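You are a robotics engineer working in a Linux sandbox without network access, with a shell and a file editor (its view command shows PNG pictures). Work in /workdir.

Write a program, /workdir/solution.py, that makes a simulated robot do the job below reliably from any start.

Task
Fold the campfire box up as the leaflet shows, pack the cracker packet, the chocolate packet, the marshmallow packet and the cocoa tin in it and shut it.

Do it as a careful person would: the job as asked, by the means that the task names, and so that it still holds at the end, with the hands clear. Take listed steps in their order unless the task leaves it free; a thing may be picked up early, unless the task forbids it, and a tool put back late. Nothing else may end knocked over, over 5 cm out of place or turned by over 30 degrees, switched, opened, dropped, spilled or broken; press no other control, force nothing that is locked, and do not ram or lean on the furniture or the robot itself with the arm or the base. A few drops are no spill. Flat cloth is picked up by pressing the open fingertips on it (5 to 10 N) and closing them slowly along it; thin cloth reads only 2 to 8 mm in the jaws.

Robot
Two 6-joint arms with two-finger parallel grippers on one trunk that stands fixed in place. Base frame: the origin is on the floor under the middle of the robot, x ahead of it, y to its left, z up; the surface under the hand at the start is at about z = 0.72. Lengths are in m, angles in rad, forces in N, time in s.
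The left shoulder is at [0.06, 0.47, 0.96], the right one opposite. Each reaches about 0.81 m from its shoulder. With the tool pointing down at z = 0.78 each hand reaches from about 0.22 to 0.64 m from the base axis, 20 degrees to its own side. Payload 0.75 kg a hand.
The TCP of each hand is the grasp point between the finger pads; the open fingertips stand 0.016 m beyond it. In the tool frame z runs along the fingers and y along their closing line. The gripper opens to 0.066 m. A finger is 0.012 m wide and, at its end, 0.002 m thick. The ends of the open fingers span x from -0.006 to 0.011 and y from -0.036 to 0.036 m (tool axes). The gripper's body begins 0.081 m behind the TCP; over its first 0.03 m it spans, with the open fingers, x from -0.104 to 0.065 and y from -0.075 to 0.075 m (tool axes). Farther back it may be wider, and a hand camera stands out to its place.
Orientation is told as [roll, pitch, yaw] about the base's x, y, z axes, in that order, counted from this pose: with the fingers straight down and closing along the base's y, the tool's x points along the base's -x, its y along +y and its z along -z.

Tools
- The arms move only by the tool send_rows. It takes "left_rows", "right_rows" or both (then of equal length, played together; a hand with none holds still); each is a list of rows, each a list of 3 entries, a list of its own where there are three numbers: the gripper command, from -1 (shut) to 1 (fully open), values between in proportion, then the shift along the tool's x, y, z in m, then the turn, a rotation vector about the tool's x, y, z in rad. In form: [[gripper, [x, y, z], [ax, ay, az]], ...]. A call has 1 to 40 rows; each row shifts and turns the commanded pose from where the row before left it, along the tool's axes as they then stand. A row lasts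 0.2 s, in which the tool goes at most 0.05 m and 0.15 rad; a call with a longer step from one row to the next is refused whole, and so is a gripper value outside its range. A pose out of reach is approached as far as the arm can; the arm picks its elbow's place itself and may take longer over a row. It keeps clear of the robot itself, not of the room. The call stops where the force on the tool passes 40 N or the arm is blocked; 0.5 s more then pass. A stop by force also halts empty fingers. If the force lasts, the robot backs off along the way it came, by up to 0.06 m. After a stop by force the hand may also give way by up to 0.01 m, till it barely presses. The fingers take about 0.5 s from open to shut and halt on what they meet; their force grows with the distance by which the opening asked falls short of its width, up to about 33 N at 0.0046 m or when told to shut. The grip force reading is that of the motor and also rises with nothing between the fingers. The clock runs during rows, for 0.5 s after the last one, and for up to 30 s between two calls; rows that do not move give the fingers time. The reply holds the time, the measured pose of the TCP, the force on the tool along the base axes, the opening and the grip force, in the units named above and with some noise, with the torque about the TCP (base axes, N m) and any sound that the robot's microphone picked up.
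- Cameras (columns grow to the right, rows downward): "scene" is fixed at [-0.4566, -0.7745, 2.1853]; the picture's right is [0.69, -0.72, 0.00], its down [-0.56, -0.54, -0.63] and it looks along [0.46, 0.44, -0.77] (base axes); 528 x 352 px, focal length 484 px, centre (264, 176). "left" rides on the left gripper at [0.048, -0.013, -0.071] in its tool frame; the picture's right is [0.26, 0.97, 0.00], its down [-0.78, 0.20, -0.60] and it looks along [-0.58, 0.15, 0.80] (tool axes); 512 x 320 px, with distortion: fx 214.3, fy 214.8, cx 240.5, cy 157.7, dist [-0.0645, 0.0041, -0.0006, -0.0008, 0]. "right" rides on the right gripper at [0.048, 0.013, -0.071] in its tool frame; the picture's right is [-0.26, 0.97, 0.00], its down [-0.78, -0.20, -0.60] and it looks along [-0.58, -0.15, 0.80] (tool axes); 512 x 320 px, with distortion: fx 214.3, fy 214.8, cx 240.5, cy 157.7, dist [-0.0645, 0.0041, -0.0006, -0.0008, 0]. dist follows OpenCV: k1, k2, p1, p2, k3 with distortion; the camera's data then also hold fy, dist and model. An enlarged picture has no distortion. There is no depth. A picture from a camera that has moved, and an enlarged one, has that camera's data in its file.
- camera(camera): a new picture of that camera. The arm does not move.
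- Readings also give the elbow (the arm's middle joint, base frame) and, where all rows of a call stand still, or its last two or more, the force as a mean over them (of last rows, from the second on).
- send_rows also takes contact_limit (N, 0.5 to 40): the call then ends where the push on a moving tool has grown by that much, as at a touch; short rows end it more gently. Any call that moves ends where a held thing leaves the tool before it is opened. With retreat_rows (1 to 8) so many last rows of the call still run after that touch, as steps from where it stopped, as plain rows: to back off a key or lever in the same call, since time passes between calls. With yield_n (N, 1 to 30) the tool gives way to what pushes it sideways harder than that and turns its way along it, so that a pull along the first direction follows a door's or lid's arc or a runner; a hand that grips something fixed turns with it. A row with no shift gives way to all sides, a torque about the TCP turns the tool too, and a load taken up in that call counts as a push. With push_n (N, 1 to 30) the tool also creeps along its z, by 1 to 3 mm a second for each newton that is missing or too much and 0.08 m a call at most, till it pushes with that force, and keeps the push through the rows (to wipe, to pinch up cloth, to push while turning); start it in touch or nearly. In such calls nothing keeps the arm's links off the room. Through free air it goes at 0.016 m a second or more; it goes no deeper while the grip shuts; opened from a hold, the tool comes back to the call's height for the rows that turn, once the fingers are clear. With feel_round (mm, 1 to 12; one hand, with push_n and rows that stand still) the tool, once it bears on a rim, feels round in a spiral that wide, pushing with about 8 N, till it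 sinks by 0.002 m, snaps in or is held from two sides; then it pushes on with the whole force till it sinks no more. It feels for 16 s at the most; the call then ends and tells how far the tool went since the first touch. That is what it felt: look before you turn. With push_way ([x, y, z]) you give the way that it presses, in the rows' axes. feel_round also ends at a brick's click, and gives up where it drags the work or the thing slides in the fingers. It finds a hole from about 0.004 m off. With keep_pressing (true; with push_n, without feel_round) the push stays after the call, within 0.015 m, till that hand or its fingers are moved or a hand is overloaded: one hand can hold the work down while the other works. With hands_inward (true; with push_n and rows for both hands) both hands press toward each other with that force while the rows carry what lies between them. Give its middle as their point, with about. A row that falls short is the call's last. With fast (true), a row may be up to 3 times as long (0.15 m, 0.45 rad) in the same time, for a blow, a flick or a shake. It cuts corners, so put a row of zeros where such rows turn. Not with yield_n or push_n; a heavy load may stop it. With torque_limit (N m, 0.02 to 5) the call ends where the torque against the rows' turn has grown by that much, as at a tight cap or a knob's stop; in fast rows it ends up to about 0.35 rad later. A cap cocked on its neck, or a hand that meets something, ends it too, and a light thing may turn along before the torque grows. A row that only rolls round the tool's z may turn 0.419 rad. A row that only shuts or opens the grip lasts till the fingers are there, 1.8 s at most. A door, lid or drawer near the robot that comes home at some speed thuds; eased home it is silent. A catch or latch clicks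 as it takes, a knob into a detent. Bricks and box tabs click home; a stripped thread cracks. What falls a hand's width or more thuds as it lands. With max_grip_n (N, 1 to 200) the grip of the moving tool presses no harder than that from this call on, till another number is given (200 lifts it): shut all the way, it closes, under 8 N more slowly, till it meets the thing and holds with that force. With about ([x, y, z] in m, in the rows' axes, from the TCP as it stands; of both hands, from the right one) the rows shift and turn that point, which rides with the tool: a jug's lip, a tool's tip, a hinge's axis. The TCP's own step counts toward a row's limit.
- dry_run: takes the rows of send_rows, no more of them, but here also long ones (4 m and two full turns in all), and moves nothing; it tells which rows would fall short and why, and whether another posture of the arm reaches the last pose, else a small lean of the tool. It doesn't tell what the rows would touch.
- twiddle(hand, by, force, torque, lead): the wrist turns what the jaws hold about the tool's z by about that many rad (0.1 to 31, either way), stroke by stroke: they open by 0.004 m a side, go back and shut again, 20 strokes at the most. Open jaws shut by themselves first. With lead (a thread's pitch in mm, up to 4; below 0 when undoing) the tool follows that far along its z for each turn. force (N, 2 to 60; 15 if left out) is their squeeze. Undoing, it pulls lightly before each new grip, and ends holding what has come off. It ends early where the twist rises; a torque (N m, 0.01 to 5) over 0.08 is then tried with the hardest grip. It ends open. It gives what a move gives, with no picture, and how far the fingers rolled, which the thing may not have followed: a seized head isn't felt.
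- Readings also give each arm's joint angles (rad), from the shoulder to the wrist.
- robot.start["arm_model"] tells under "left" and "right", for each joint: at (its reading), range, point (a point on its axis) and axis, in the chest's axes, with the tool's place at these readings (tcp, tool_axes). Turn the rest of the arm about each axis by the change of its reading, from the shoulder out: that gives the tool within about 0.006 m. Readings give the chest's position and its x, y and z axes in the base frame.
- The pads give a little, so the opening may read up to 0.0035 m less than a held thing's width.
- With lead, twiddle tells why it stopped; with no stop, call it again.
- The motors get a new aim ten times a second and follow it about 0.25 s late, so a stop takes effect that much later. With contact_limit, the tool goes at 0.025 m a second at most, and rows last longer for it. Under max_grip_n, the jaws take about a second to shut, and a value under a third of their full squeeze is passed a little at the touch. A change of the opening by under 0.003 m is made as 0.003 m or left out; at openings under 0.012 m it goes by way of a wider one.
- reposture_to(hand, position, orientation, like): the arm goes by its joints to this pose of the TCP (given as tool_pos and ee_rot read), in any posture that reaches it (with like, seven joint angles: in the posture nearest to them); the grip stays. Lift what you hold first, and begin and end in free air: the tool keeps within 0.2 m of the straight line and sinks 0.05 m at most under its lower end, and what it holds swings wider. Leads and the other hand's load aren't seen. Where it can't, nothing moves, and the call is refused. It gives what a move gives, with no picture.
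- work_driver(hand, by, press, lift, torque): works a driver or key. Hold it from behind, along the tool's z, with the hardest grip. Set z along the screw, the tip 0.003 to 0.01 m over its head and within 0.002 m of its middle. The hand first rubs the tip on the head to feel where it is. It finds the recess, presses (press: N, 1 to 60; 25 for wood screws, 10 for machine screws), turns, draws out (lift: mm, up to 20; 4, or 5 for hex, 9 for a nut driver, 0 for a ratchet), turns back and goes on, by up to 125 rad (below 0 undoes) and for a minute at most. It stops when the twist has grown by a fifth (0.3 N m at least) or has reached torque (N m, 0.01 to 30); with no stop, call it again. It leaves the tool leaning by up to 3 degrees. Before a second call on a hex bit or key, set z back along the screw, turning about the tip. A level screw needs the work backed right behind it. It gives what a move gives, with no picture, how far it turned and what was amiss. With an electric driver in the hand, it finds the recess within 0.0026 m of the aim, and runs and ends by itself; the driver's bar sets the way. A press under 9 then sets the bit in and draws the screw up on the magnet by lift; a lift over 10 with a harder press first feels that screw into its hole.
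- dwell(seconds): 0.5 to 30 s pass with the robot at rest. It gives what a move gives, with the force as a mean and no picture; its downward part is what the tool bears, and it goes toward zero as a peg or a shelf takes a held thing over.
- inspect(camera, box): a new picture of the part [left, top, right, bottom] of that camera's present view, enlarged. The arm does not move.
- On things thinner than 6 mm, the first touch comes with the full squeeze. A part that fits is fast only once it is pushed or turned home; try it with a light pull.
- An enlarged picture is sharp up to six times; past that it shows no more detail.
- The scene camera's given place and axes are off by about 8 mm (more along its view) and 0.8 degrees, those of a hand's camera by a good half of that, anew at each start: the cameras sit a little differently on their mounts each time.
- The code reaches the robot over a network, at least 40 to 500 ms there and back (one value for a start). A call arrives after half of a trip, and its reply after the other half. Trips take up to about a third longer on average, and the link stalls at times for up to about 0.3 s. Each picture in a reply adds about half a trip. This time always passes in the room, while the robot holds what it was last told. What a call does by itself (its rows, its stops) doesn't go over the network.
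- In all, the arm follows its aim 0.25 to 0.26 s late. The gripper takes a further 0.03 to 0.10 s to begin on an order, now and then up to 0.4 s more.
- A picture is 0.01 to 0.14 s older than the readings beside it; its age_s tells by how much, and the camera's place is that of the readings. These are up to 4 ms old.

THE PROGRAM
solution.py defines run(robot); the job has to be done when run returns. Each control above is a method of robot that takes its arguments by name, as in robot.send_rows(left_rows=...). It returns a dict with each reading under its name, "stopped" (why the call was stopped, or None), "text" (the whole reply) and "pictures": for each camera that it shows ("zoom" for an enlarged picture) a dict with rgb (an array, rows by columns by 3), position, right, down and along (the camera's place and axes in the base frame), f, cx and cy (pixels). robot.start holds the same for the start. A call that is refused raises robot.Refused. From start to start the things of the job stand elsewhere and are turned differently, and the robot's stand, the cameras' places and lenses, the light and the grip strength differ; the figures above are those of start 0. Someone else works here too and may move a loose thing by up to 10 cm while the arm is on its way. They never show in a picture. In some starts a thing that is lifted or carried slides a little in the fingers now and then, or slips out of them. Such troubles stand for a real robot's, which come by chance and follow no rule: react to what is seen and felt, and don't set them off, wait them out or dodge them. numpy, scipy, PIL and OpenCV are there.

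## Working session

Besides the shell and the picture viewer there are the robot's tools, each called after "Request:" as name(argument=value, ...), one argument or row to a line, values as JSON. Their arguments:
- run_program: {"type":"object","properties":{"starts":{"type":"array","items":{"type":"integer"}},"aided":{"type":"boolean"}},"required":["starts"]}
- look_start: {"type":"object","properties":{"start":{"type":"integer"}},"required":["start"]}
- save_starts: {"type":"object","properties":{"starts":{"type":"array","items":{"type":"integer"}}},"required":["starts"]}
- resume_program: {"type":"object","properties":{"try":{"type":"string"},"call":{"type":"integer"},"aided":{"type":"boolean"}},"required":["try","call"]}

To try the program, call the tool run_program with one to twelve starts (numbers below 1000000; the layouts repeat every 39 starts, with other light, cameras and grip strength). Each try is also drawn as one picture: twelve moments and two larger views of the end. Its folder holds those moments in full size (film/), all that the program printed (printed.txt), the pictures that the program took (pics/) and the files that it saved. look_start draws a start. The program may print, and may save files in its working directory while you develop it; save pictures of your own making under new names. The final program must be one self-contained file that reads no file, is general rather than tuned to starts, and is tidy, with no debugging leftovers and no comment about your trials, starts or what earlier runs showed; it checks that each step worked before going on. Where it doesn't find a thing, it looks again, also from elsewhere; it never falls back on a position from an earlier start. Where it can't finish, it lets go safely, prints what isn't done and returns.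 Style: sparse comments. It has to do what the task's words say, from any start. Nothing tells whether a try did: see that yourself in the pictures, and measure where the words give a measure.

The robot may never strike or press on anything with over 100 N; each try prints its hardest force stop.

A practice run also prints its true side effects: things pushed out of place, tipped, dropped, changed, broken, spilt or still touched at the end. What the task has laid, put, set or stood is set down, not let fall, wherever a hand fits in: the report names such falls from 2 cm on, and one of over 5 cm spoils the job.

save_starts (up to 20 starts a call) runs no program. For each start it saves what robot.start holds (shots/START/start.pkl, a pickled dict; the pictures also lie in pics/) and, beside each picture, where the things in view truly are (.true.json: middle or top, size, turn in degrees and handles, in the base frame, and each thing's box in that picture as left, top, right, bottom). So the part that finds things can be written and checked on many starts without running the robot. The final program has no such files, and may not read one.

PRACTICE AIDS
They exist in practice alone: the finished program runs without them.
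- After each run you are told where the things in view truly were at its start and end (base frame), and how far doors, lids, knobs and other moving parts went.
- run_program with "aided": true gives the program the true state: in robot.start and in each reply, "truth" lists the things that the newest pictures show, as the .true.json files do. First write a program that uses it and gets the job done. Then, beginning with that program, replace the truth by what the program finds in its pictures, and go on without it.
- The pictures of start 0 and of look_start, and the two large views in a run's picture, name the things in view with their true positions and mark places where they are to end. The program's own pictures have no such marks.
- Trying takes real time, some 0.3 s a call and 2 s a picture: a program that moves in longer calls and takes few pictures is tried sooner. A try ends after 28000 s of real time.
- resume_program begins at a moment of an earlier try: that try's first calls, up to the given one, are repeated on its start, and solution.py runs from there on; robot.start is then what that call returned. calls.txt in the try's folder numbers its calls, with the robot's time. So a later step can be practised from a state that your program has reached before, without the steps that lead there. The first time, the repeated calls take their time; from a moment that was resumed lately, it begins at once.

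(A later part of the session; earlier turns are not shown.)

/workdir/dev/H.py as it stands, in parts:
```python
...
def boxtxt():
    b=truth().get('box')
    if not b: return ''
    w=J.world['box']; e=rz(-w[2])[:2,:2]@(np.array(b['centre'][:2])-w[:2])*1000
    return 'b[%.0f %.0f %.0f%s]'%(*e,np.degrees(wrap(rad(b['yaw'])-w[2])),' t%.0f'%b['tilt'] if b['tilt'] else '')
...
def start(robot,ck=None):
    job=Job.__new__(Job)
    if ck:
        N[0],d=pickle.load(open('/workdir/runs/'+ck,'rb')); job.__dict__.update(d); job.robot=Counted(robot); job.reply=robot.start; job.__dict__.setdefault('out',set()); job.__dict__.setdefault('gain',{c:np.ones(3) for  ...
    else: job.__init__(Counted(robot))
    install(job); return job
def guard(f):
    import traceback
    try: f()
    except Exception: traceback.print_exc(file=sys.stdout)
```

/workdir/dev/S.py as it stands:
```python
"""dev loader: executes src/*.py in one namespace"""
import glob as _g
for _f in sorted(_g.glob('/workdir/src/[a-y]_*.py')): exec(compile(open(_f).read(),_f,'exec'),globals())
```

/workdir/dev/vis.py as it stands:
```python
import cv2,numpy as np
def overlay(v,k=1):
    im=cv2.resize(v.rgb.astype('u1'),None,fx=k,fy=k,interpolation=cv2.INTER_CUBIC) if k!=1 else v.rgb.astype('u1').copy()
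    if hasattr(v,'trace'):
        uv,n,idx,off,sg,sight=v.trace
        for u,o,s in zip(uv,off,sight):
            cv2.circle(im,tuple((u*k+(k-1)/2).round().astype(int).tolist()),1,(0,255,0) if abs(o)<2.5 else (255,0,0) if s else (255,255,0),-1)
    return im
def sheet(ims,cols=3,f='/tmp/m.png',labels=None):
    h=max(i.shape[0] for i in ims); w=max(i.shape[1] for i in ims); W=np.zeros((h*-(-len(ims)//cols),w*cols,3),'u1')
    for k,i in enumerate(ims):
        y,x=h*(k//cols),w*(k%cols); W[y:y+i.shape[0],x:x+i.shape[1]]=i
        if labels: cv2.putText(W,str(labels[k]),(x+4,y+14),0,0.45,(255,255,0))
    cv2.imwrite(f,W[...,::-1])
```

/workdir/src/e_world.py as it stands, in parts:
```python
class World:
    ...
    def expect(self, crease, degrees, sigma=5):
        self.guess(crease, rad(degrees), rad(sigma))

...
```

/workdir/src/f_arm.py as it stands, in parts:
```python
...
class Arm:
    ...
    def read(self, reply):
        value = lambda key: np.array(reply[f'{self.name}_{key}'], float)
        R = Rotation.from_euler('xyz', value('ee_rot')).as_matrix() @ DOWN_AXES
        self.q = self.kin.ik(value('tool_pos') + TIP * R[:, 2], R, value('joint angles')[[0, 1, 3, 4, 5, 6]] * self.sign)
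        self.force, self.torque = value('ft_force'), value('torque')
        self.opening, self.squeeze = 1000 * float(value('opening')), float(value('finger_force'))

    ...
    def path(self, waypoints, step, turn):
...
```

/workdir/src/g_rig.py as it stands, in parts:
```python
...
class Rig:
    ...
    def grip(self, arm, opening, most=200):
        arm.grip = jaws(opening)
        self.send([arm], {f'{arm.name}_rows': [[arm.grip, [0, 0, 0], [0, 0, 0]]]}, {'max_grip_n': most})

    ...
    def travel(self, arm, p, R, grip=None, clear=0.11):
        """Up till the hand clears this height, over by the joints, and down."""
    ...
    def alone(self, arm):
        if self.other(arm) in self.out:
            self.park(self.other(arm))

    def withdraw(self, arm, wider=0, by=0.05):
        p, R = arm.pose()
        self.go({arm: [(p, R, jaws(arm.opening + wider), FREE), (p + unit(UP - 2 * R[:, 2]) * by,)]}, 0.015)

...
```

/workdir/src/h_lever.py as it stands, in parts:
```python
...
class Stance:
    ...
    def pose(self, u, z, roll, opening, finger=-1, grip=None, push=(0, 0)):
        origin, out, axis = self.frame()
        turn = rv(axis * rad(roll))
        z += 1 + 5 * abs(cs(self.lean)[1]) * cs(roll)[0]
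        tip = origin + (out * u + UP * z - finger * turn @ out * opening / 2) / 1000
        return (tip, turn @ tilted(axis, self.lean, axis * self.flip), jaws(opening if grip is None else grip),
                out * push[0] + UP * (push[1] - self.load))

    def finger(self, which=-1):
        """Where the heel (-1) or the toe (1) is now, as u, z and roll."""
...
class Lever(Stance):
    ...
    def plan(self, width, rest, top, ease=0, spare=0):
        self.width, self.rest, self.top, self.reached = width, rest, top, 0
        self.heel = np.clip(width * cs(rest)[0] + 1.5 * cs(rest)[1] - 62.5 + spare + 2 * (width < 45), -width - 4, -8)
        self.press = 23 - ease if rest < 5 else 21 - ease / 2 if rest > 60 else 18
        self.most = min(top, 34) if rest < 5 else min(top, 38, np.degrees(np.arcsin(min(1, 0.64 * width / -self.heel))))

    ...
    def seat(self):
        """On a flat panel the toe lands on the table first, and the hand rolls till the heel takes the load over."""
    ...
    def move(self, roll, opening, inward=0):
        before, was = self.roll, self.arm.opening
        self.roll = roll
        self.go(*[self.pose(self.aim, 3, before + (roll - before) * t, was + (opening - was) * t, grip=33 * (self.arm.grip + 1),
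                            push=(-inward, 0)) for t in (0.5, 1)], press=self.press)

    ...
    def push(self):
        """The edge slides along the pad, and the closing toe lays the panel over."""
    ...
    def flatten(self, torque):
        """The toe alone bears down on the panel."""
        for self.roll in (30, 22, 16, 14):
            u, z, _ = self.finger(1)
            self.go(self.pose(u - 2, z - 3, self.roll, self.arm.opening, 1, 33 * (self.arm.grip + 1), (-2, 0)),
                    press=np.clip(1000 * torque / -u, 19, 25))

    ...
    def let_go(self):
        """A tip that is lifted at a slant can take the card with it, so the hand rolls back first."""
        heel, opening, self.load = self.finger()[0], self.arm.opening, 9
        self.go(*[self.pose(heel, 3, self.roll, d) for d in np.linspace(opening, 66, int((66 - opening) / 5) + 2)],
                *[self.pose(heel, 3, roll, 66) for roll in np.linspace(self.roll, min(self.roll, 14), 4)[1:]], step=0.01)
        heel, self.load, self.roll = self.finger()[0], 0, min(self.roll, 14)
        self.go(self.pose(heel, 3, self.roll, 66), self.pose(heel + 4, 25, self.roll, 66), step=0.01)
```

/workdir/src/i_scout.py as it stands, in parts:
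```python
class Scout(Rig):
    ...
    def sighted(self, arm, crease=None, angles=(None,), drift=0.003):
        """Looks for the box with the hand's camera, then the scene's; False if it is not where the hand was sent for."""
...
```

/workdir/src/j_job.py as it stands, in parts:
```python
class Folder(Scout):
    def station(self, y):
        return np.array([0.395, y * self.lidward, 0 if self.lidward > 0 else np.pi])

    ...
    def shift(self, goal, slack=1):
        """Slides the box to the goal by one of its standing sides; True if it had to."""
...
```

```bash
cd /workdir && cat > dev/flat.py <<'EOF'
import re,sys,glob,collections,numpy as np
rows=[]
for d in sorted(glob.glob('runs/08[1-9]_*/out.txt')+glob.glob('runs/09*/out.txt')):
    L=open(d).read().split('\n'); i=0; step=0
    while i<len(L):
        l=L[i]
        if l.startswith('CHECKPOINT'): step=l.split()[1]
        m=re.search(r' seat (\w) A\[(\S+) (\S+) (\S+)\] B',l)
        if m and float(m[4])<-2 and 'seat' not in L[i-1]:
            j=i; blk=[]
            while j<len(L) and 'VIEW' not in L[j]: blk.append(L[j]); j+=1
            ang=lambda s:dict((k,float(v)) for k,v in re.findall(r' (\w+)=(-?\d+)',s))
            keys={'make_room':['ls','rs'],'lock_front':['llw','rlw','lf'],'tuck_ears':['wt']}.get(step,[])
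            a0=ang(blk[0]); pre=None; first=None
            for k,b in enumerate(blk):
                m2=re.search(r' move \w A\[(\S+) (\S+) (\S+)\]',b)
                if m2 and float(m2[3])>5: pre=blk[k-1]; first=b; break
            if pre and keys:
                g=re.search(r'A\[(\S+) (\S+)\] B\[(\S+) (\S+)\] o(\S+) S(\d+) Fz(\S+)',pre)
                ks=[k for k in keys if a0.get(k,0)<6]
                top=max([ang(b).get(k,0) for b in blk for k in ks if ang(b).get(k,0)<80]+[0])
                tz=min(float(re.search(r'B\[\S+ (\S+)\]',b)[1]) for b in blk if ' seat ' in b)
                F=re.search(r'F\[(\S+) (\S+) (\S+)\]',first)
                if g: rows.append((d.split('/')[1],step,float(g[1]),float(g[3]),float(g[4])-tz,float(g[2])-float(g[4]),int(g[6]),float(g[7]),float(F[1]),top,m[1]))
            i=j
        i+=1
import pickle; pickle.dump(rows,open('/tmp/flat.pkl','wb'))
for step in ('make_room','lock_front'):
    R=[r for r in rows if r[1]==step]; A=np.array([r[2:10] for r in R]); ok=A[:,-1]>=22
    print(step,len(R),ok.mean().round(2))
    for name,col,bins in (('heel',0,[-30,-20,-17,-14,-12,-10,-8,0]),('toe u',1,[0,38,40,41,42,43,48,49,50,51,52,60]),('toe z',2,[-2,0.3,0.6,0.9,1.3,2,5]),('dz',3,[-3,1,1.8,2.2,2.6,3,6]),('S',4,[0,6,10,12,14,16,18,30]),('Fz',5,[0,18,21,23,25,40]),('Fu',6,[-20,0,3,6,9,12,30])):
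        print('  ',name,' '.join('[%g:%g) %d/%d'%(a,b,ok[(A[:,col]>=a)&(A[:,col]<b)].sum(),((A[:,col]>=a)&(A[:,col]<b)).sum()) for a,b in zip(bins,bins[1:]) if ((A[:,col]>=a)&(A[:,col]<b)).any()))
    c=collections.defaultdict(list)
    for r in R: c[r[0]].append(int(r[9]))
    print('  ',{k[1:].replace('_start',':'):v for k,v in c.items() if len(v)>3+(step=='lock_front')*2})
EOF
python dev/flat.py
```

```text
make_room 164 0.38
   heel [-14:-12) 12/19 [-12:-10) 36/100 [-10:-8) 12/29 [-8:0) 2/16
   toe u [43:48) 2/6 [48:49) 21/36 [49:50) 32/102 [50:51) 5/18 [51:52) 2/2
   toe z [-2:0.3) 14/20 [0.3:0.6) 13/39 [0.6:0.9) 20/53 [0.9:1.3) 14/44 [1.3:2) 1/8
   dz [1:1.8) 2/19 [1.8:2.2) 24/63 [2.2:2.6) 23/63 [2.6:3) 10/14 [3:6) 3/5
   S [10:12) 8/18 [12:14) 31/74 [14:16) 12/41 [16:18) 10/28 [18:30) 1/3
   Fz [18:21) 4/5 [21:23) 23/50 [23:25) 28/77 [25:40) 7/32
   Fu [6:9) 9/15 [9:12) 11/63 [12:30) 42/86
   {'81:27': [1, 1, 39, 1, 15, 43], '81:3': [22, 1, 14, 41], '81:38': [1, 2, 14, 1, 12, 1, 12, 39], '81:7': [14, 40, 23, 0], '82:1': [43, 0, 0, 42], '82:15': [1, 1, 0, 1, 1, 1, 1, 0, 1, 0, 26, 1, 1, 1, 42], '82:20': [0, 0, 13, 42, 41], '82:3': [1, 13, 11, 42, 43], '82:38': [13, 1, 15, 48, 43], '82:9': [46, 1, 1, 44], '83:10': [1, 23, 13, 38], '83:17': [1, 1, 13, 42, 0, 35], '83:21': [0, 1, 1, 13, 22, 36], '83:22': [0, 41, 15, 13, 11, 44], '83:23': [13, 1, 1, 1, 1, 1, 0, 1, 1, 1, 0, 0, 1, 0, 14, 0, 15, 15, 44, 13, 0, 12, 0, 0, 1, 40], '83:25': [13, 39, 1, 43], '83:8': [0, 14, 12, 0, 14, 13, 12, 14, 13, 15, 45, 0, 15, 1, 43]}
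lock_front 111 0.7
   heel [-30:-20) 15/18 [-20:-17) 47/63 [-17:-14) 13/26 [-14:-12) 3/3 [-12:-10) 0/1
   toe u [0:38) 0/4 [38:40) 3/5 [40:41) 20/25 [41:42) 50/69 [42:43) 5/8
   toe z [-2:0.3) 5/7 [0.3:0.6) 26/27 [0.6:0.9) 29/35 [0.9:1.3) 18/31 [1.3:2) 0/11
   dz [1:1.8) 10/30 [1.8:2.2) 31/40 [2.2:2.6) 30/32 [2.6:3) 7/8 [3:6) 0/1
   S [0:6) 0/1 [10:12) 2/2 [12:14) 55/72 [14:16) 9/15 [16:18) 11/18 [18:30) 1/3
   Fz [18:21) 4/4 [21:23) 20/29 [23:25) 36/49 [25:40) 18/29
   Fu [6:9) 1/2 [9:12) 23/34 [12:30) 54/75
   {'83:0': [41, 1, 0, 40, 0, 0, 0, 48], '83:2': [50, 1, 0, 48, 0, 15, 28], '83:23': [49, 17, 51, 0, 0, 16, 48, 0]}
```

```bash
cd /workdir && cat > solution.py <<'EOF'
import sys,os; sys.path.insert(0,'/workdir/dev')
import H
from H import *
def run(robot):
    j=start(robot,'083_start23/ck_make_room.pkl'); guard(lambda:job(j))
def true(j):
    return H.TR.get('campfire box left side',{}).get('now',-1)
def one(j,tag,spare=0,S=14,inward=5,press=23,dip=0,steps=(1,4,7,10,12)):
    crease=('side',-1); w=j.world
    w.expect(crease,0,1); j.shift(j.station(-0.115),2)
    lever=j.lever(crease); arm=lever.arm
    j.travel(arm,*lever.pose(lever.heel,30,0,66)[:3],clear=0.07); j.sighted(arm,crease,[0],0.008)
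    lever.plan(50.2,0,139,23-press,spare); lever.go(lever.pose(lever.heel,30,0,66),step=0.02)
    out=[]
    try:
        lever.seat()
        s=5 if dip else S
        for _ in range(4):
            o=arm.opening; lever.move(lever.roll,o-4*(arm.squeeze<3)); j.grip(arm,o-7.5,s)
            if arm.opening>o-4.5 and arm.squeeze>s-2: break
        if dip:
            r=lever.roll; lever.move(r-dip,arm.opening); lever.move(r+0.7,arm.opening); j.grip(arm,arm.opening-7.5,S)
        out.append('A%.1f z%.1f o%.1f S%.0f |'%(lever.finger()[0],lever.finger(1)[1],arm.opening,arm.squeeze))
        for roll in steps:
            lever.move(roll,arm.opening-0.3,inward); out.append('%.0f/%.1f/%.0f'%(true(j),arm.opening,arm.squeeze))
            if true(j)<roll/2: break
        lever.move(3,arm.opening)
        lever.let_go()
    except Stopped as e:
        out.append(str(e)[:40]); j.withdraw(arm,66)
    print('RES',tag,*out,boxtxt())
def job(j):
    for tag,k in (('base',{}),('dip',dict(dip=1.3)),('S9',dict(S=9)),('S18',dict(S=18)),('in0',dict(inward=0)),('in10',dict(inward=10)),
                  ('p18',dict(press=18)),('sp4',dict(spare=4)),('sp-2',dict(spare=-2)),('dipS10',dict(dip=1.3,S=10)),('dip2',dict(dip=2)),('dipin0',dict(dip=1.3,inward=0)),('base',{})):
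        one(j,tag,**k)
EOF
```

```text
(no output)
```

Request:
resume_program(
  try="083_start23",
  call=55,
  aided=true,
)

```text
start 23: the program ran to its end; ended at 632 s after 290 calls; force stops 0; side effects: none; picture: runs/088_start23/film.png
truly, at the start (base frame, m): campfire box middle [0.433, -0.18, 0.721], turned 12.0 degrees; cracker packet middle [0.62, -0.39, 0.734], turned -171.0 degrees; campfire box inside top [0.433, -0.178, 0.723], turned 12.0 degrees; chocolate packet middle [0.348, -0.451, 0.729], turned -152.0 degrees; marshmallow packet middle [0.496, 0.197, 0.734], turned 70.0 degrees; cocoa tin middle [0.378, 0.217, 0.734], turned -47.0 degrees; campfire box inner wall middle [0.469, -0.344, 0.721], turned to -0.0 degrees (shut 90.0, open 0.0); campfire box wall top middle [0.463, -0.317, 0.721], turned to -0.0 degrees (shut 90.0, open 0.0); campfire box left front ear middle [0.344, -0.315, 0.721], turned to -0.0 degrees (shut 90.0, open 0.0); campfire box front wall middle [0.457, -0.289, 0.721], turned to -0.0 degrees (shut 90.0, open 0.0); campfire box lid middle [0.386, 0.033, 0.721], turned to 0.0 degrees (shut 90.0, open 0.0); campfire box left lid wing middle [0.281, 0.014, 0.721], turned to 0.0 degrees (shut 90.0, open 0.0); campfire box back wall middle [0.409, -0.071, 0.721], turned to -0.0 degrees (shut 90.0, open 0.0); campfire box lid flap middle [0.364, 0.133, 0.721], turned to 0.0 degrees (shut 90.0, open 0.0); campfire box left back ear middle [0.295, -0.096, 0.721], turned to 0.0 degrees (shut 90.0, open 0.0); campfire box right lid wing middle [0.489, 0.059, 0.721], turned to 0.0 degrees (shut 90.0, open 0.0)
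truly, at the end (base frame, m): campfire box middle [0.462, -0.167, 0.722], turned 8.0 degrees; cracker packet middle [0.62, -0.39, 0.734], turned -171.0 degrees; campfire box inside top [0.462, -0.165, 0.723], turned 8.0 degrees; chocolate packet middle [0.348, -0.451, 0.729], turned -152.0 degrees; marshmallow packet middle [0.505, 0.207, 0.734], turned 64.0 degrees; cocoa tin middle [0.421, 0.446, 0.734], turned -47.0 degrees; campfire box left side middle [0.347, -0.182, 0.727], turned to 11.8 degrees (shut 90.0, open 0.0); campfire box left back ear middle [0.333, -0.071, 0.727], turned to -0.0 degrees (shut 90.0, open 0.0); campfire box left front ear middle [0.362, -0.293, 0.727], turned to -0.0 degrees (shut 90.0, open 0.0); campfire box back wall middle [0.447, -0.056, 0.721], turned to -0.0 degrees (shut 90.0, open 0.0); campfire box front wall middle [0.477, -0.277, 0.722], turned to 0.2 degrees (shut 90.0, open 0.0); campfire box wall top middle [0.48, -0.306, 0.722], turned to -0.0 degrees (shut 90.0, open 0.0); campfire box inner wall middle [0.484, -0.333, 0.722], turned to -0.0 degrees (shut 90.0, open 0.0); campfire box left lid wing middle [0.328, 0.039, 0.722], turned to 0.0 degrees (shut 90.0, open 0.0); campfire box right side middle [0.578, -0.151, 0.722], turned to 0.0 degrees (shut 90.0, open 0.0); campfire box lid middle [0.433, 0.05, 0.721], turned to 0.0 degrees (shut 90.0, open 0.0)
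truly, parts that move: campfire box inner wall turns from 90 (shut) to 0 (open) degrees: -0 at the start, -0 to -0 on the way, -0 at the end; campfire box wall top turns from 90 (shut) to 0 (open) degrees: -0 at the start, -0 to -0 on the way, -0 at the end; campfire box left front ear turns from 90 (shut) to 0 (open) degrees: -0 at the start, -0 to -0 on the way, -0 at the end; campfire box front wall turns from 90 (shut) to 0 (open) degrees: -0 at the start, -0 to 0.2 on the way, 0.2 at the end; campfire box lid turns from 90 (shut) to 0 (open) degrees: 0 at the start, -0.1 to 0 on the way, 0 at the end; campfire box left lid wing turns from 90 (shut) to 0 (open) degrees: 0 at the start, 0 to 0 on the way, 0 at the end; campfire box back wall turns from 90 (shut) to 0 (open) degrees: -0 at the start, -0 to -0 on the way, -0 at the end; campfire box lid flap turns from 90 (shut) to 0 (open) degrees: 0 at the start, 0 to 0 on the way, 0 at the end
```

```bash
cd /workdir && grep -E "RES|Error|Traceback" runs/088_start23/out.txt
```

```text
RES base A-11.2 z1.5 o61.0 S14 | 4/58.3/15 6/57.5/12 10/57.3/12 13/57.0/11 16/57.0/11 b[13 -4 -0]
RES dip A-5.9 z3.2 o53.0 S14 | 4/48.0/5 7/48.0/4 10/48.0/5 13/48.0/4 15/48.0/4 b[22 -2 0]
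RES S9 A-11.8 z1.7 o60.5 S9 | 6/60.2/8 9/60.0/7 13/60.0/9 16/59.7/8 18/59.5/7 b[8 -3 -1]
RES S18 A-9.7 z1.9 o58.5 S16 | 9/54.8/9 12/54.5/8 15/54.5/8 18/54.2/7 20/54.0/6 b[16 1 -0]
RES in0 A-10.4 z2.1 o58.5 S14 | 11/58.5/14 14/58.3/13 18/58.0/12 21/57.8/14 24/57.5/14 b[8 -1 -0]
RES in10 A-10.1 z2.0 o58.7 S13 | 11/53.2/3 14/53.0/3 17/52.7/2 20/52.7/1 22/52.5/1 b[24 -4 0]
RES p18 A-10.1 z1.7 o59.2 S14 | 12/55.5/12 15/53.5/6 19/53.2/5 21/52.7/4 23/52.5/3 b[16 -2 0]
RES sp4 A-6.2 z1.8 o55.3 S14 | 12/55.0/14 16/54.8/13 17/51.5/10 20/50.3/7 22/50.0/7 b[13 -2 0]
RES sp-2 A-12.6 z1.3 o61.0 S14 | 13/60.7/13 17/59.2/13 19/58.5/10 23/57.5/7 25/57.3/6 b[12 -1 0]
RES dipS10 A-7.4 z2.9 o55.3 S9 | 14/54.0/8 17/53.7/8 21/53.5/9 24/53.5/8 26/53.2/9 b[14 -6 -0]
RES dip2 A-3.8 z3.2 o51.0 S13 | 14/47.3/12 17/46.7/10 20/46.5/9 23/46.5/10 24/46.5/10 b[19 -3 -0]
RES dipin0 A-6.0 z2.7 o53.7 S14 | 15/53.5/13 19/53.2/13 22/53.0/12 25/52.7/14 28/52.7/14 b[7 -4 -0]
RES base A-9.7 z1.5 o59.0 S14 | 16/58.5/13 19/58.5/12 23/58.0/14 25/55.8/13 27/55.5/13 b[10 -6 0]
```

```bash
cd /workdir && cat > solution.py <<'EOF'
import sys,os; sys.path.insert(0,'/workdir/dev')
import H
from H import *
def run(robot):
    j=start(robot,'083_start23/ck_make_room.pkl'); guard(lambda:job(j))
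def true(j,side):
    return H.TR.get('campfire box %s side'%('left' if side<0 else 'right'),{}).get('now',-1)
def one(j,side,spare,S,inward,n,press=23):
    crease=('side',side); w=j.world
    w.expect(crease,0,1)
    lever=j.lever(crease); arm=lever.arm; j.alone(arm)
    j.travel(arm,*lever.pose(lever.heel,30,0,66)[:3],clear=0.07); j.sighted(arm,crease,[0],0.008)
    lever.plan(50.2,0,139,23-press,spare); lever.go(lever.pose(lever.heel,30,0,66),step=0.02)
    out=['r%.1f'%true(j,side)]
    try:
        lever.seat()
        for _ in range(4):
            o=arm.opening; lever.move(lever.roll,o-4*(arm.squeeze<6)); j.grip(arm,o-7.5,S)
            if arm.opening>o-4.5 and arm.squeeze>S-2: break
        out.append('A%.1f z%.1f o%.1f S%.0f |'%(lever.finger()[0],lever.finger(1)[1],arm.opening,arm.squeeze))
        before,was=lever.roll,arm.opening; lever.roll=6.5
        lever.go(*[lever.pose(lever.aim,3,before+(6.5-before)*t,was-t,grip=33*(arm.grip+1),push=(-inward,0)) for t in np.arange(1,n+1)/n],press=lever.press)
        out.append('%.0f/%.1f/%.0f'%(true(j,side),arm.opening,arm.squeeze))
        lever.move(0,arm.opening)
        lever.let_go()
    except Stopped as e:
        out.append(str(e)[:40]); j.withdraw(arm,66)
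    print('RES',side,'spare',spare,'S',S,'in',inward,'n',n,*out,boxtxt())
def job(j):
    for side in (-1,1):
        for spare in (4,0):
            for S,inward,n in ((14,5,1),(14,0,1),(9,5,1),(9,0,1),(14,5,10),(14,0,10),(9,0,10)):
                one(j,side,spare,S,inward*-1*-1,n)
EOF
```

```text
(no output)
```

Request:
resume_program(
  try="083_start23",
  call=55,
  aided=true,
)

```text
start 23: the program ran to its end; ended at 928 s after 468 calls; force stops 0; side effects: none; picture: runs/089_start23/film.png
truly, at the start (base frame, m): campfire box middle [0.433, -0.18, 0.721], turned 12.0 degrees; cracker packet middle [0.62, -0.39, 0.734], turned -171.0 degrees; campfire box inside top [0.433, -0.178, 0.723], turned 12.0 degrees; chocolate packet middle [0.348, -0.451, 0.729], turned -152.0 degrees; marshmallow packet middle [0.496, 0.197, 0.734], turned 70.0 degrees; cocoa tin middle [0.378, 0.217, 0.734], turned -47.0 degrees; campfire box inner wall middle [0.469, -0.344, 0.721], turned to -0.0 degrees (shut 90.0, open 0.0); campfire box wall top middle [0.463, -0.317, 0.721], turned to -0.0 degrees (shut 90.0, open 0.0); campfire box left front ear middle [0.344, -0.315, 0.721], turned to -0.0 degrees (shut 90.0, open 0.0); campfire box front wall middle [0.457, -0.289, 0.721], turned to -0.0 degrees (shut 90.0, open 0.0); campfire box lid middle [0.386, 0.033, 0.721], turned to 0.0 degrees (shut 90.0, open 0.0); campfire box left lid wing middle [0.281, 0.014, 0.721], turned to 0.0 degrees (shut 90.0, open 0.0); campfire box back wall middle [0.409, -0.071, 0.721], turned to -0.0 degrees (shut 90.0, open 0.0); campfire box lid flap middle [0.364, 0.133, 0.721], turned to 0.0 degrees (shut 90.0, open 0.0); campfire box left back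 ear middle [0.295, -0.096, 0.721], turned to 0.0 degrees (shut 90.0, open 0.0); campfire box right lid wing middle [0.489, 0.059, 0.721], turned to 0.0 degrees (shut 90.0, open 0.0)
truly, at the end (base frame, m): campfire box middle [0.424, -0.173, 0.722], turned 5.0 degrees; cracker packet middle [0.62, -0.39, 0.734], turned -171.0 degrees; campfire box inside top [0.424, -0.171, 0.723], turned 5.0 degrees; chocolate packet middle [0.348, -0.451, 0.729], turned -152.0 degrees; marshmallow packet middle [0.496, 0.197, 0.734], turned 70.0 degrees; cocoa tin middle [0.421, 0.446, 0.734], turned -47.0 degrees; campfire box right side middle [0.54, -0.163, 0.722], turned to 0.9 degrees (shut 90.0, open 0.0); campfire box right front ear middle [0.549, -0.275, 0.722], turned to 0.1 degrees (shut 90.0, open 0.0); campfire box front wall middle [0.433, -0.284, 0.722], turned to 0.0 degrees (shut 90.0, open 0.0); campfire box wall top middle [0.435, -0.312, 0.722], turned to -0.0 degrees (shut 90.0, open 0.0); campfire box right back ear middle [0.531, -0.052, 0.722], turned to 0.1 degrees (shut 90.0, open 0.0); campfire box inner wall middle [0.438, -0.34, 0.722], turned to -0.0 degrees (shut 90.0, open 0.0); campfire box back wall middle [0.414, -0.061, 0.722], turned to 0.0 degrees (shut 90.0, open 0.0); campfire box left side middle [0.307, -0.182, 0.722], turned to 0.8 degrees (shut 90.0, open 0.0); campfire box left front ear middle [0.317, -0.295, 0.722], turned to 0.0 degrees (shut 90.0, open 0.0); leaflet middle [0.759, -0.055, 0.853], turned -80.0 degrees
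truly, parts that move: campfire box inner wall turns from 90 (shut) to 0 (open) degrees: -0 at the start, -0 to -0 on the way, -0 at the end; campfire box wall top turns from 90 (shut) to 0 (open) degrees: -0 at the start, -0 to -0 on the way, -0 at the end; campfire box left front ear turns from 90 (shut) to 0 (open) degrees: -0 at the start, -0 to 0.1 on the way, 0 at the end; campfire box front wall turns from 90 (shut) to 0 (open) degrees: -0 at the start, -0 to 0.2 on the way, 0 at the end; campfire box lid turns from 90 (shut) to 0 (open) degrees: 0 at the start, 0 to 0 on the way, 0 at the end; campfire box left lid wing turns from 90 (shut) to 0 (open) degrees: 0 at the start, 0 to 0 on the way, 0 at the end; campfire box back wall turns from 90 (shut) to 0 (open) degrees: -0 at the start, -0 to -0 on the way, 0 at the end; campfire box lid flap turns from 90 (shut) to 0 (open) degrees: 0 at the start, 0 to 0 on the way, 0 at the end
```

```bash
cd /workdir && grep -E "RES|Error|Traceback|Failed" runs/089_start23/out.txt
```

```text
RES -1 spare 4 S 14 in 5 n 1 r0.0 A-7.0 z2.6 o56.8 S13 | 0/48.8/0 b[-4 -6 -0]
RES -1 spare 4 S 14 in 0 n 1 r-0.0 A-5.7 z2.6 o55.0 S14 | 10/54.8/13 b[8 -3 0]
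RES -1 spare 4 S 9 in 5 n 1 r1.1 A-8.3 z1.3 o57.5 S8 | 11/57.0/7 b[7 -1 -1]
RES -1 spare 4 S 9 in 0 n 1 r0.9 A-7.3 z2.1 o56.0 S8 | 10/55.5/7 b[7 -2 -1]
RES -1 spare 4 S 14 in 5 n 10 r1.0 A-8.0 z1.7 o57.5 S14 | 10/56.0/15 b[12 -1 -0]
RES -1 spare 4 S 14 in 0 n 10 r1.4 A-7.4 z2.2 o57.0 S14 | 10/56.8/12 b[6 -3 -0]
RES -1 spare 4 S 9 in 0 n 10 r1.0 A-7.7 z1.6 o58.0 S8 | 11/57.8/7 b[5 -0 -0]
RES -1 spare 0 S 14 in 5 n 1 r1.0 A-11.5 z1.3 o61.0 S14 | 9/58.0/12 b[12 -1 -0]
RES -1 spare 0 S 14 in 0 n 1 r0.0 A-11.3 z1.3 o60.7 S14 | 11/60.5/12 b[5 -2 -0]
RES -1 spare 0 S 9 in 5 n 1 r1.1 A-11.6 z1.9 o61.5 S8 | 11/61.0/8 b[6 -2 -0]
RES -1 spare 0 S 9 in 0 n 1 r1.1 A-11.2 z1.0 o61.0 S8 | 12/60.5/8 b[5 -3 0]
RES -1 spare 0 S 14 in 5 n 10 r0.8 A-11.5 z2.1 o61.7 S14 | 10/61.5/13 b[5 -4 0]
RES -1 spare 0 S 14 in 0 n 10 r1.2 A-11.4 z1.2 o61.0 S14 | 12/60.5/13 b[5 -1 0]
RES -1 spare 0 S 9 in 0 n 10 r0.9 A-11.8 z1.1 o61.2 S8 | 12/60.7/8 b[5 -2 0]
RES 1 spare 4 S 14 in 5 n 1 r0.0 A-5.5 z1.9 o56.3 S13 | 7/53.7/6 b[8 2 1]
RES 1 spare 4 S 14 in 0 n 1 r0.0 A-7.1 z2.1 o58.5 S13 | 10/58.3/13 b[7 1 1]
RES 1 spare 4 S 9 in 5 n 1 r1.2 A-5.7 z1.5 o57.0 S7 | 9/55.3/5 b[0 3 -2]
RES 1 spare 4 S 9 in 0 n 1 r0.7 A-6.6 z1.4 o58.3 S7 | 11/58.0/7 b[4 2 -0]
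RES 1 spare 4 S 14 in 5 n 10 r1.2 A-4.1 z1.6 o55.0 S13 | 9/52.5/8 b[1 2 -1]
RES 1 spare 4 S 14 in 0 n 10 r1.0 A-6.5 z1.5 o57.5 S13 | 11/57.0/13 b[5 1 0]
RES 1 spare 4 S 9 in 0 n 10 r1.0 A-4.6 z1.5 o55.8 S8 | 10/55.3/7 b[3 1 -0]
RES 1 spare 0 S 14 in 5 n 1 r1.1 A-10.9 z1.5 o61.0 S13 | 9/59.0/14 b[0 3 -1]
RES 1 spare 0 S 14 in 0 n 1 r0.3 A-13.3 z1.2 o61.5 S14 | 11/61.0/13 b[2 0 -0]
RES 1 spare 0 S 9 in 5 n 1 r0.9 A-10.8 z1.4 o59.7 S9 | 10/59.0/8 b[1 2 -1]
RES 1 spare 0 S 9 in 0 n 1 r1.1 A-12.1 z1.4 o61.5 S8 | 12/61.0/6 b[5 2 -0]
RES 1 spare 0 S 14 in 5 n 10 r1.1 A-10.4 z1.5 o60.0 S14 | 11/59.5/12 b[1 2 -0]
RES 1 spare 0 S 14 in 0 n 10 r1.1 A-10.2 z1.3 o60.0 S13 | 11/59.5/13 b[5 1 0]
RES 1 spare 0 S 9 in 0 n 10 r0.8 A-10.3 z1.2 o60.2 S8 | 12/59.7/8 b[4 2 0]
```

```bash
cd /workdir && ls runs | tail -4 && cat dev/sub.py && cp -r src /tmp/src_bak_83
dev/fl 083_start4 139 200 150 | grep -vE "let_go" | head -50
```

```text
086_start24
087_start24
088_start23
089_start23
def sub(f,a,b):
    f='/workdir/'+f; s=open(f).read(); assert s.count(a)==1,(f,a,s.count(a)); open(f,'w').write(s.replace(a,b))
def between(f,a,b,new):
    f='/workdir/'+f; s=open(f).read(); i=s.index(a); k=s.index(b,i+1) if b else len(s); open(f,'w').write(s[:i]+new+s[k:])
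#139 281 fold l[-107 28 58] F[0 -0 3] o66 ls=28 b[2 -1 -0]  
#140 282 seat l A[-16.9 32.1 0.0] B[49.1 32.1] o66.0 S0 F[0 -2 3] T0.01 ls=28 b[2 -1 -0]  
#141 284 seat l A[-16.7 6.7 0.0] B[49.3 6.7] o66.0 S0 F[-1 10 3] T0.06 ls=28 b[2 -1 -0]  
#142 284 seat l A[-16.5 3.9 -0.0] B[49.5 3.9] o66.0 S0 F[-2 11 4] T0.02 ls=28 b[2 -1 -0]  
#143 286 seat l A[-16.3 3.4 -0.4] B[49.6 2.9] o65.9 S0 F[-1 -1 18] T-0.49 ls=28 b[2 -1 -0]  
#144 287 move l A[-16.3 3.4 -0.5] B[49.6 2.8] o65.9 S0 F[0 2 18] T-0.58 ls=28 b[2 -1 -0]  
#145 grip A[-16.1 3.5] B[44.9 2.9] o61.0 S0 Fz19 ls=28 b[2 -1 -0]  
#146 289 move l A[-16.0 3.6 -0.5] B[42.5 3.0] o58.6 S2 F[0 -3 19] T-0.68 ls=28 b[2 -1 -0]  
#147 grip A[-16.1 3.7] B[41.6 3.3] o57.7 S7 Fz19 ls=30 b[2 -1 -0]  
#148 296 move l A[-16.1 3.6 -0.3] B[41.6 3.2] o57.7 S7 F[0 6 18] T-0.51 ls=30 b[2 -1 -0]  
#149 grip A[-16.1 3.6] B[41.5 3.2] o57.6 S6 Fz19 ls=30 b[2 -1 -0]  
#150 302 move l A[-15.9 3.5 -0.3] B[41.6 3.1] o57.5 S7 F[2 -5 18] T-0.60 ls=30 b[2 -1 -0]  
#151 grip A[-15.9 3.5] B[41.6 3.1] o57.5 S7 Fz19 ls=30 b[2 -1 -0]  
#152 305 move l A[-16.2 3.6 9.3] B[38.1 12.5] o55.1 S8 F[1 -8 20] T-0.64 ls=44 b[2 -1 -0]  
#153 grip A[-16.2 3.6] B[38.0 12.6] o54.9 S8 Fz19 ls=44 b[2 -1 -0]  
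#154 312 move l A[-15.3 3.8 18.2] B[33.5 19.8] o51.4 S6 F[1 -2 19] T-0.67 ls=56 b[2 -1 -0]  
#155 313 move l A[-13.3 3.9 18.6] B[34.0 19.8] o49.9 S5 F[1 -7 19] T-0.60 ls=56 b[2 -1 -0]  
#156 grip A[-13.3 3.9] B[34.0 19.8] o49.9 S5 Fz19 ls=56 b[2 -1 -0]  
#157 315 move l A[-13.4 3.9 18.7] B[33.9 19.9] o49.9 S5 F[1 1 19] T-0.62 ls=56 b[2 -1 -0]  
#158 grip A[-7.6 3.8] B[34.1 18.2] o44.2 S5 Fz18 ls=56 b[3 -1 -0]  
#159 318 move l A[-8.1 4.1 26.5] B[30.4 23.2] o43.0 S2 F[3 5 20] T-0.61 ls=65 b[3 -1 -0]  
#160 grip A[-3.6 4.2] B[28.6 20.4] o36.1 S4 Fz19 ls=68 b[3 -1 -0]  
#161 320 move l A[-3.9 4.1 37.2] B[24.1 25.4] o35.2 S1 F[5 9 21] T-0.57 ls=79 b[3 -1 -0]  
#162 grip A[-3.7 3.9] B[20.3 22.3] o30.2 S0 Fz19 ls=86 b[3 -1 -0]  
#163 323 move l A[-3.6 3.9 37.8] B[20.4 22.5] o30.4 S0 F[3 8 20] T-0.49 ls=86 b[4 -1 -0]  
#164 grip A[-3.9 4.3] B[13.1 17.5] o21.6 S0 Fz17 ls=98 b[3 -1 -0]  
#165 325 move l A[-4.0 4.2 38.0] B[12.9 17.3] o21.4 S0 F[2 2 20] T-0.41 ls=99 b[4 -1 -0]  
#166 grip A[-4.5 4.1] B[5.1 11.5] o12.1 S0 Fz17 ls=111 b[3 -1 -0]  
#167 327 move l A[-4.5 4.1 38.1] B[5.1 11.6] o12.1 S0 F[4 5 16] T-0.42 ls=111 b[3 -1 -0]  
#168 grip A[-4.5 4.1] B[5.1 11.5] o12.1 S0 Fz17 ls=111 b[3 -1 -0]  
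#171 338 travel:fold l[-82 54 64] F[-0 -2 2] o66 ls=61 b[5 -2 -0]  
  VIEW 172 left ok n104 1.00 ls=61 | ls=61 b[2 -0 -0]
#173 345 travel:park l[239 565 210] F[6 -0 0] o66  b[2 -0 -0]  
#175 355 travel:shift r A[-15.4 75.0 -0.1] B[42.3 74.9] o57.7 S0 F[8 -3 1] T-0.29 ls=61 b[2 -0 -0]  
  VIEW 176 right ok n78 0.91 ls=61 | ls=61 b[2 -3 -0]
#177 358 shift r A[-10.0 32.4 -0.1] B[5.8 32.4] o15.8 S0 F[8 -4 1] T-0.28 ls=62 b[21 -1 2]  
#178 361 shift r A[35.6 37.6 -0.6] B[37.4 37.6] o2.2 S20 F[-1 0 13] T0.23 ls=89 b[-47 -70 -29]  
#179 362 unpinch r A[-3.1 37.5 -0.2] B[-1.0 37.5] o2.1 S20 F[6 -10 11] T-0.22 ls=90 b[6 2 2]  
#180 365 unpinch r A[-15.5 74.4 0.1] B[42.9 74.5] o58.4 S0 F[-0 -2 -6] T-0.15 ls=61 b[14 4 2]  
  VIEW 181 right ok n94 1.00 ls=62 | ls=61 b[3 1 -1]
#182 367 travel:shift r A[-16.4 75.4 -0.0] B[42.0 75.3] o58.4 S0 F[5 -6 1] T-0.17 ls=61 b[3 1 -1]  
  VIEW 183 right ok n90 1.00 ls=62 | ls=61 b[3 0 -1]
#184 370 shift r A[-11.0 31.1 0.1] B[11.6 31.1] o22.6 S0 F[6 -6 2] T-0.21 ls=62 b[15 1 1]  
#185 372 shift r A[6.9 35.8 -0.3] B[9.0 35.8] o2.1 S21 F[-4 4 10] T0.14 ls=88 b[-3 -7 -2]  
#186 372 unpinch r A[-1.6 36.1 -0.0] B[0.5 36.1] o2.1 S20 F[5 -7 5] T-0.26 ls=89 b[5 -1 1]  
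#187 375 unpinch r A[-15.8 73.3 0.1] B[42.2 73.4] o58.0 S0 F[0 -0 -6] T-0.17 ls=61 b[17 2 1]  
  VIEW 188 right ok n92 1.00 ls=62 | ls=61 b[4 1 -0]
#189 377 travel:shift r A[-16.8 75.1 -0.0] B[41.2 75.0] o58.0 S0 F[5 -6 1] T-0.18 ls=61 b[4 1 -0]  
  VIEW 190 right ok n90 1.00 ls=62 | ls=61 b[4 1 -0]
#191 380 shift r A[-10.7 31.8 0.1] B[11.4 31.8] o22.1 S1 F[5 -6 2] T-0.23 ls=62 b[17 2 2]  
```

```bash
cd /workdir && grep -n "force" runs/083_start4/out.txt | head -3 | cut -c1-60; dev/fl 083_start4 408 424 150 | grep -vE "let_go"; for d in runs/08[1-3]_*; do grep -H "ERR.*force" $d/out.txt | sed -E 's/ e\[[^]]*\]//g; s/ (lbe|rbe|lfe|rfe|fw|iw|wt|front|top|inner|lw|rw|lf|llw|rlw)=[-0-9]+//g; s/runs.//; s/.out.txt//; s/ERR.*//' | cut -c1-140; done | awk '{print $3}' | sort | uniq -c
```

```text
431:#423 752 seat r A[-40.9 4.3 -0.1] B[25.1 4.1] o66.0 S1 F
#408 731 unpinch r A[-5.5 32.4 -0.0] B[-3.4 32.4] o2.1 S20 F[8 -9 10] T-0.27 ls=90 b[23 0 0]  
#409 733 unpinch r A[-18.6 68.1 -0.0] B[39.1 68.0] o57.7 S0 F[0 -1 -6] T-0.17 ls=61 b[33 1 1]  
  VIEW 410 right ok n91 1.00 ls=62 | ls=61 b[20 2 1]
#411 735 travel:shift r A[-19.7 70.3 0.1] B[38.0 70.4] o57.7 S0 F[6 -7 -0] T-0.32 ls=61 b[20 2 1]  
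  VIEW 412 right ok n90 1.00 ls=62 | ls=61 b[20 2 1]
#413 738 shift r A[-13.2 27.0 0.2] B[2.7 27.1] o15.9 S0 F[5 -4 1] T-0.08 ls=62 b[40 5 2]  
#414 740 shift r A[13.5 30.0 -0.1] B[15.6 30.0] o2.1 S22 F[-1 1 6] T-0.05 ls=89 b[5 -4 -0]  
#415 741 unpinch r A[-4.8 30.0 0.2] B[-2.8 30.0] o2.0 S21 F[5 -5 4] T-0.13 ls=90 b[23 1 0]  
#416 744 unpinch r A[-19.4 69.3 -0.0] B[38.4 69.2] o57.8 S0 F[1 0 -5] T-0.19 ls=61 b[26 1 0]  
  VIEW 417 right ok n92 1.00 ls=62 | ls=61 b[19 2 0]
#418 746 travel:fold r[-81 -53 59] F[2 2 3] o66 ls=61 b[19 2 0]  
  VIEW 419 right ok n106 1.00 ls=60 | ls=61 b[17 0 -0]
#420 747 fold r[-83 -54 50] F[-4 -4 3] o66 ls=61 b[17 0 -0]  
#421 749 seat r A[-39.8 4.1 0.3] B[26.2 4.4] o66.0 S0 F[4 -3 6] T0.13 b[36 12 5]  
#422 750 seat r A[-40.4 4.3 -0.1] B[25.0 4.3] o65.4 S0 F[2 -3 18] T0.46 b[37 13 5]  
#423 752 seat r A[-40.9 4.3 -0.1] B[25.1 4.1] o66.0 S1 F[-0 1 1] T0.02 b[37 13 5] ERR stopped in row 6 (right hand): the force on the tool passed its 
#424 754 withdraw r[-81 -50 60] F[0 -1 -5] o66 ls=18 b[36 13 5]  
      1 A[-10.3
      1 A[-13.3
      1 A[-5.3
      1 A[-7.6
      1 A[-7.8
      3 draw
      3 let_go
      3 move
      1 o4.3
      3 seat
      2 seat_tabs
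      8 trace
```

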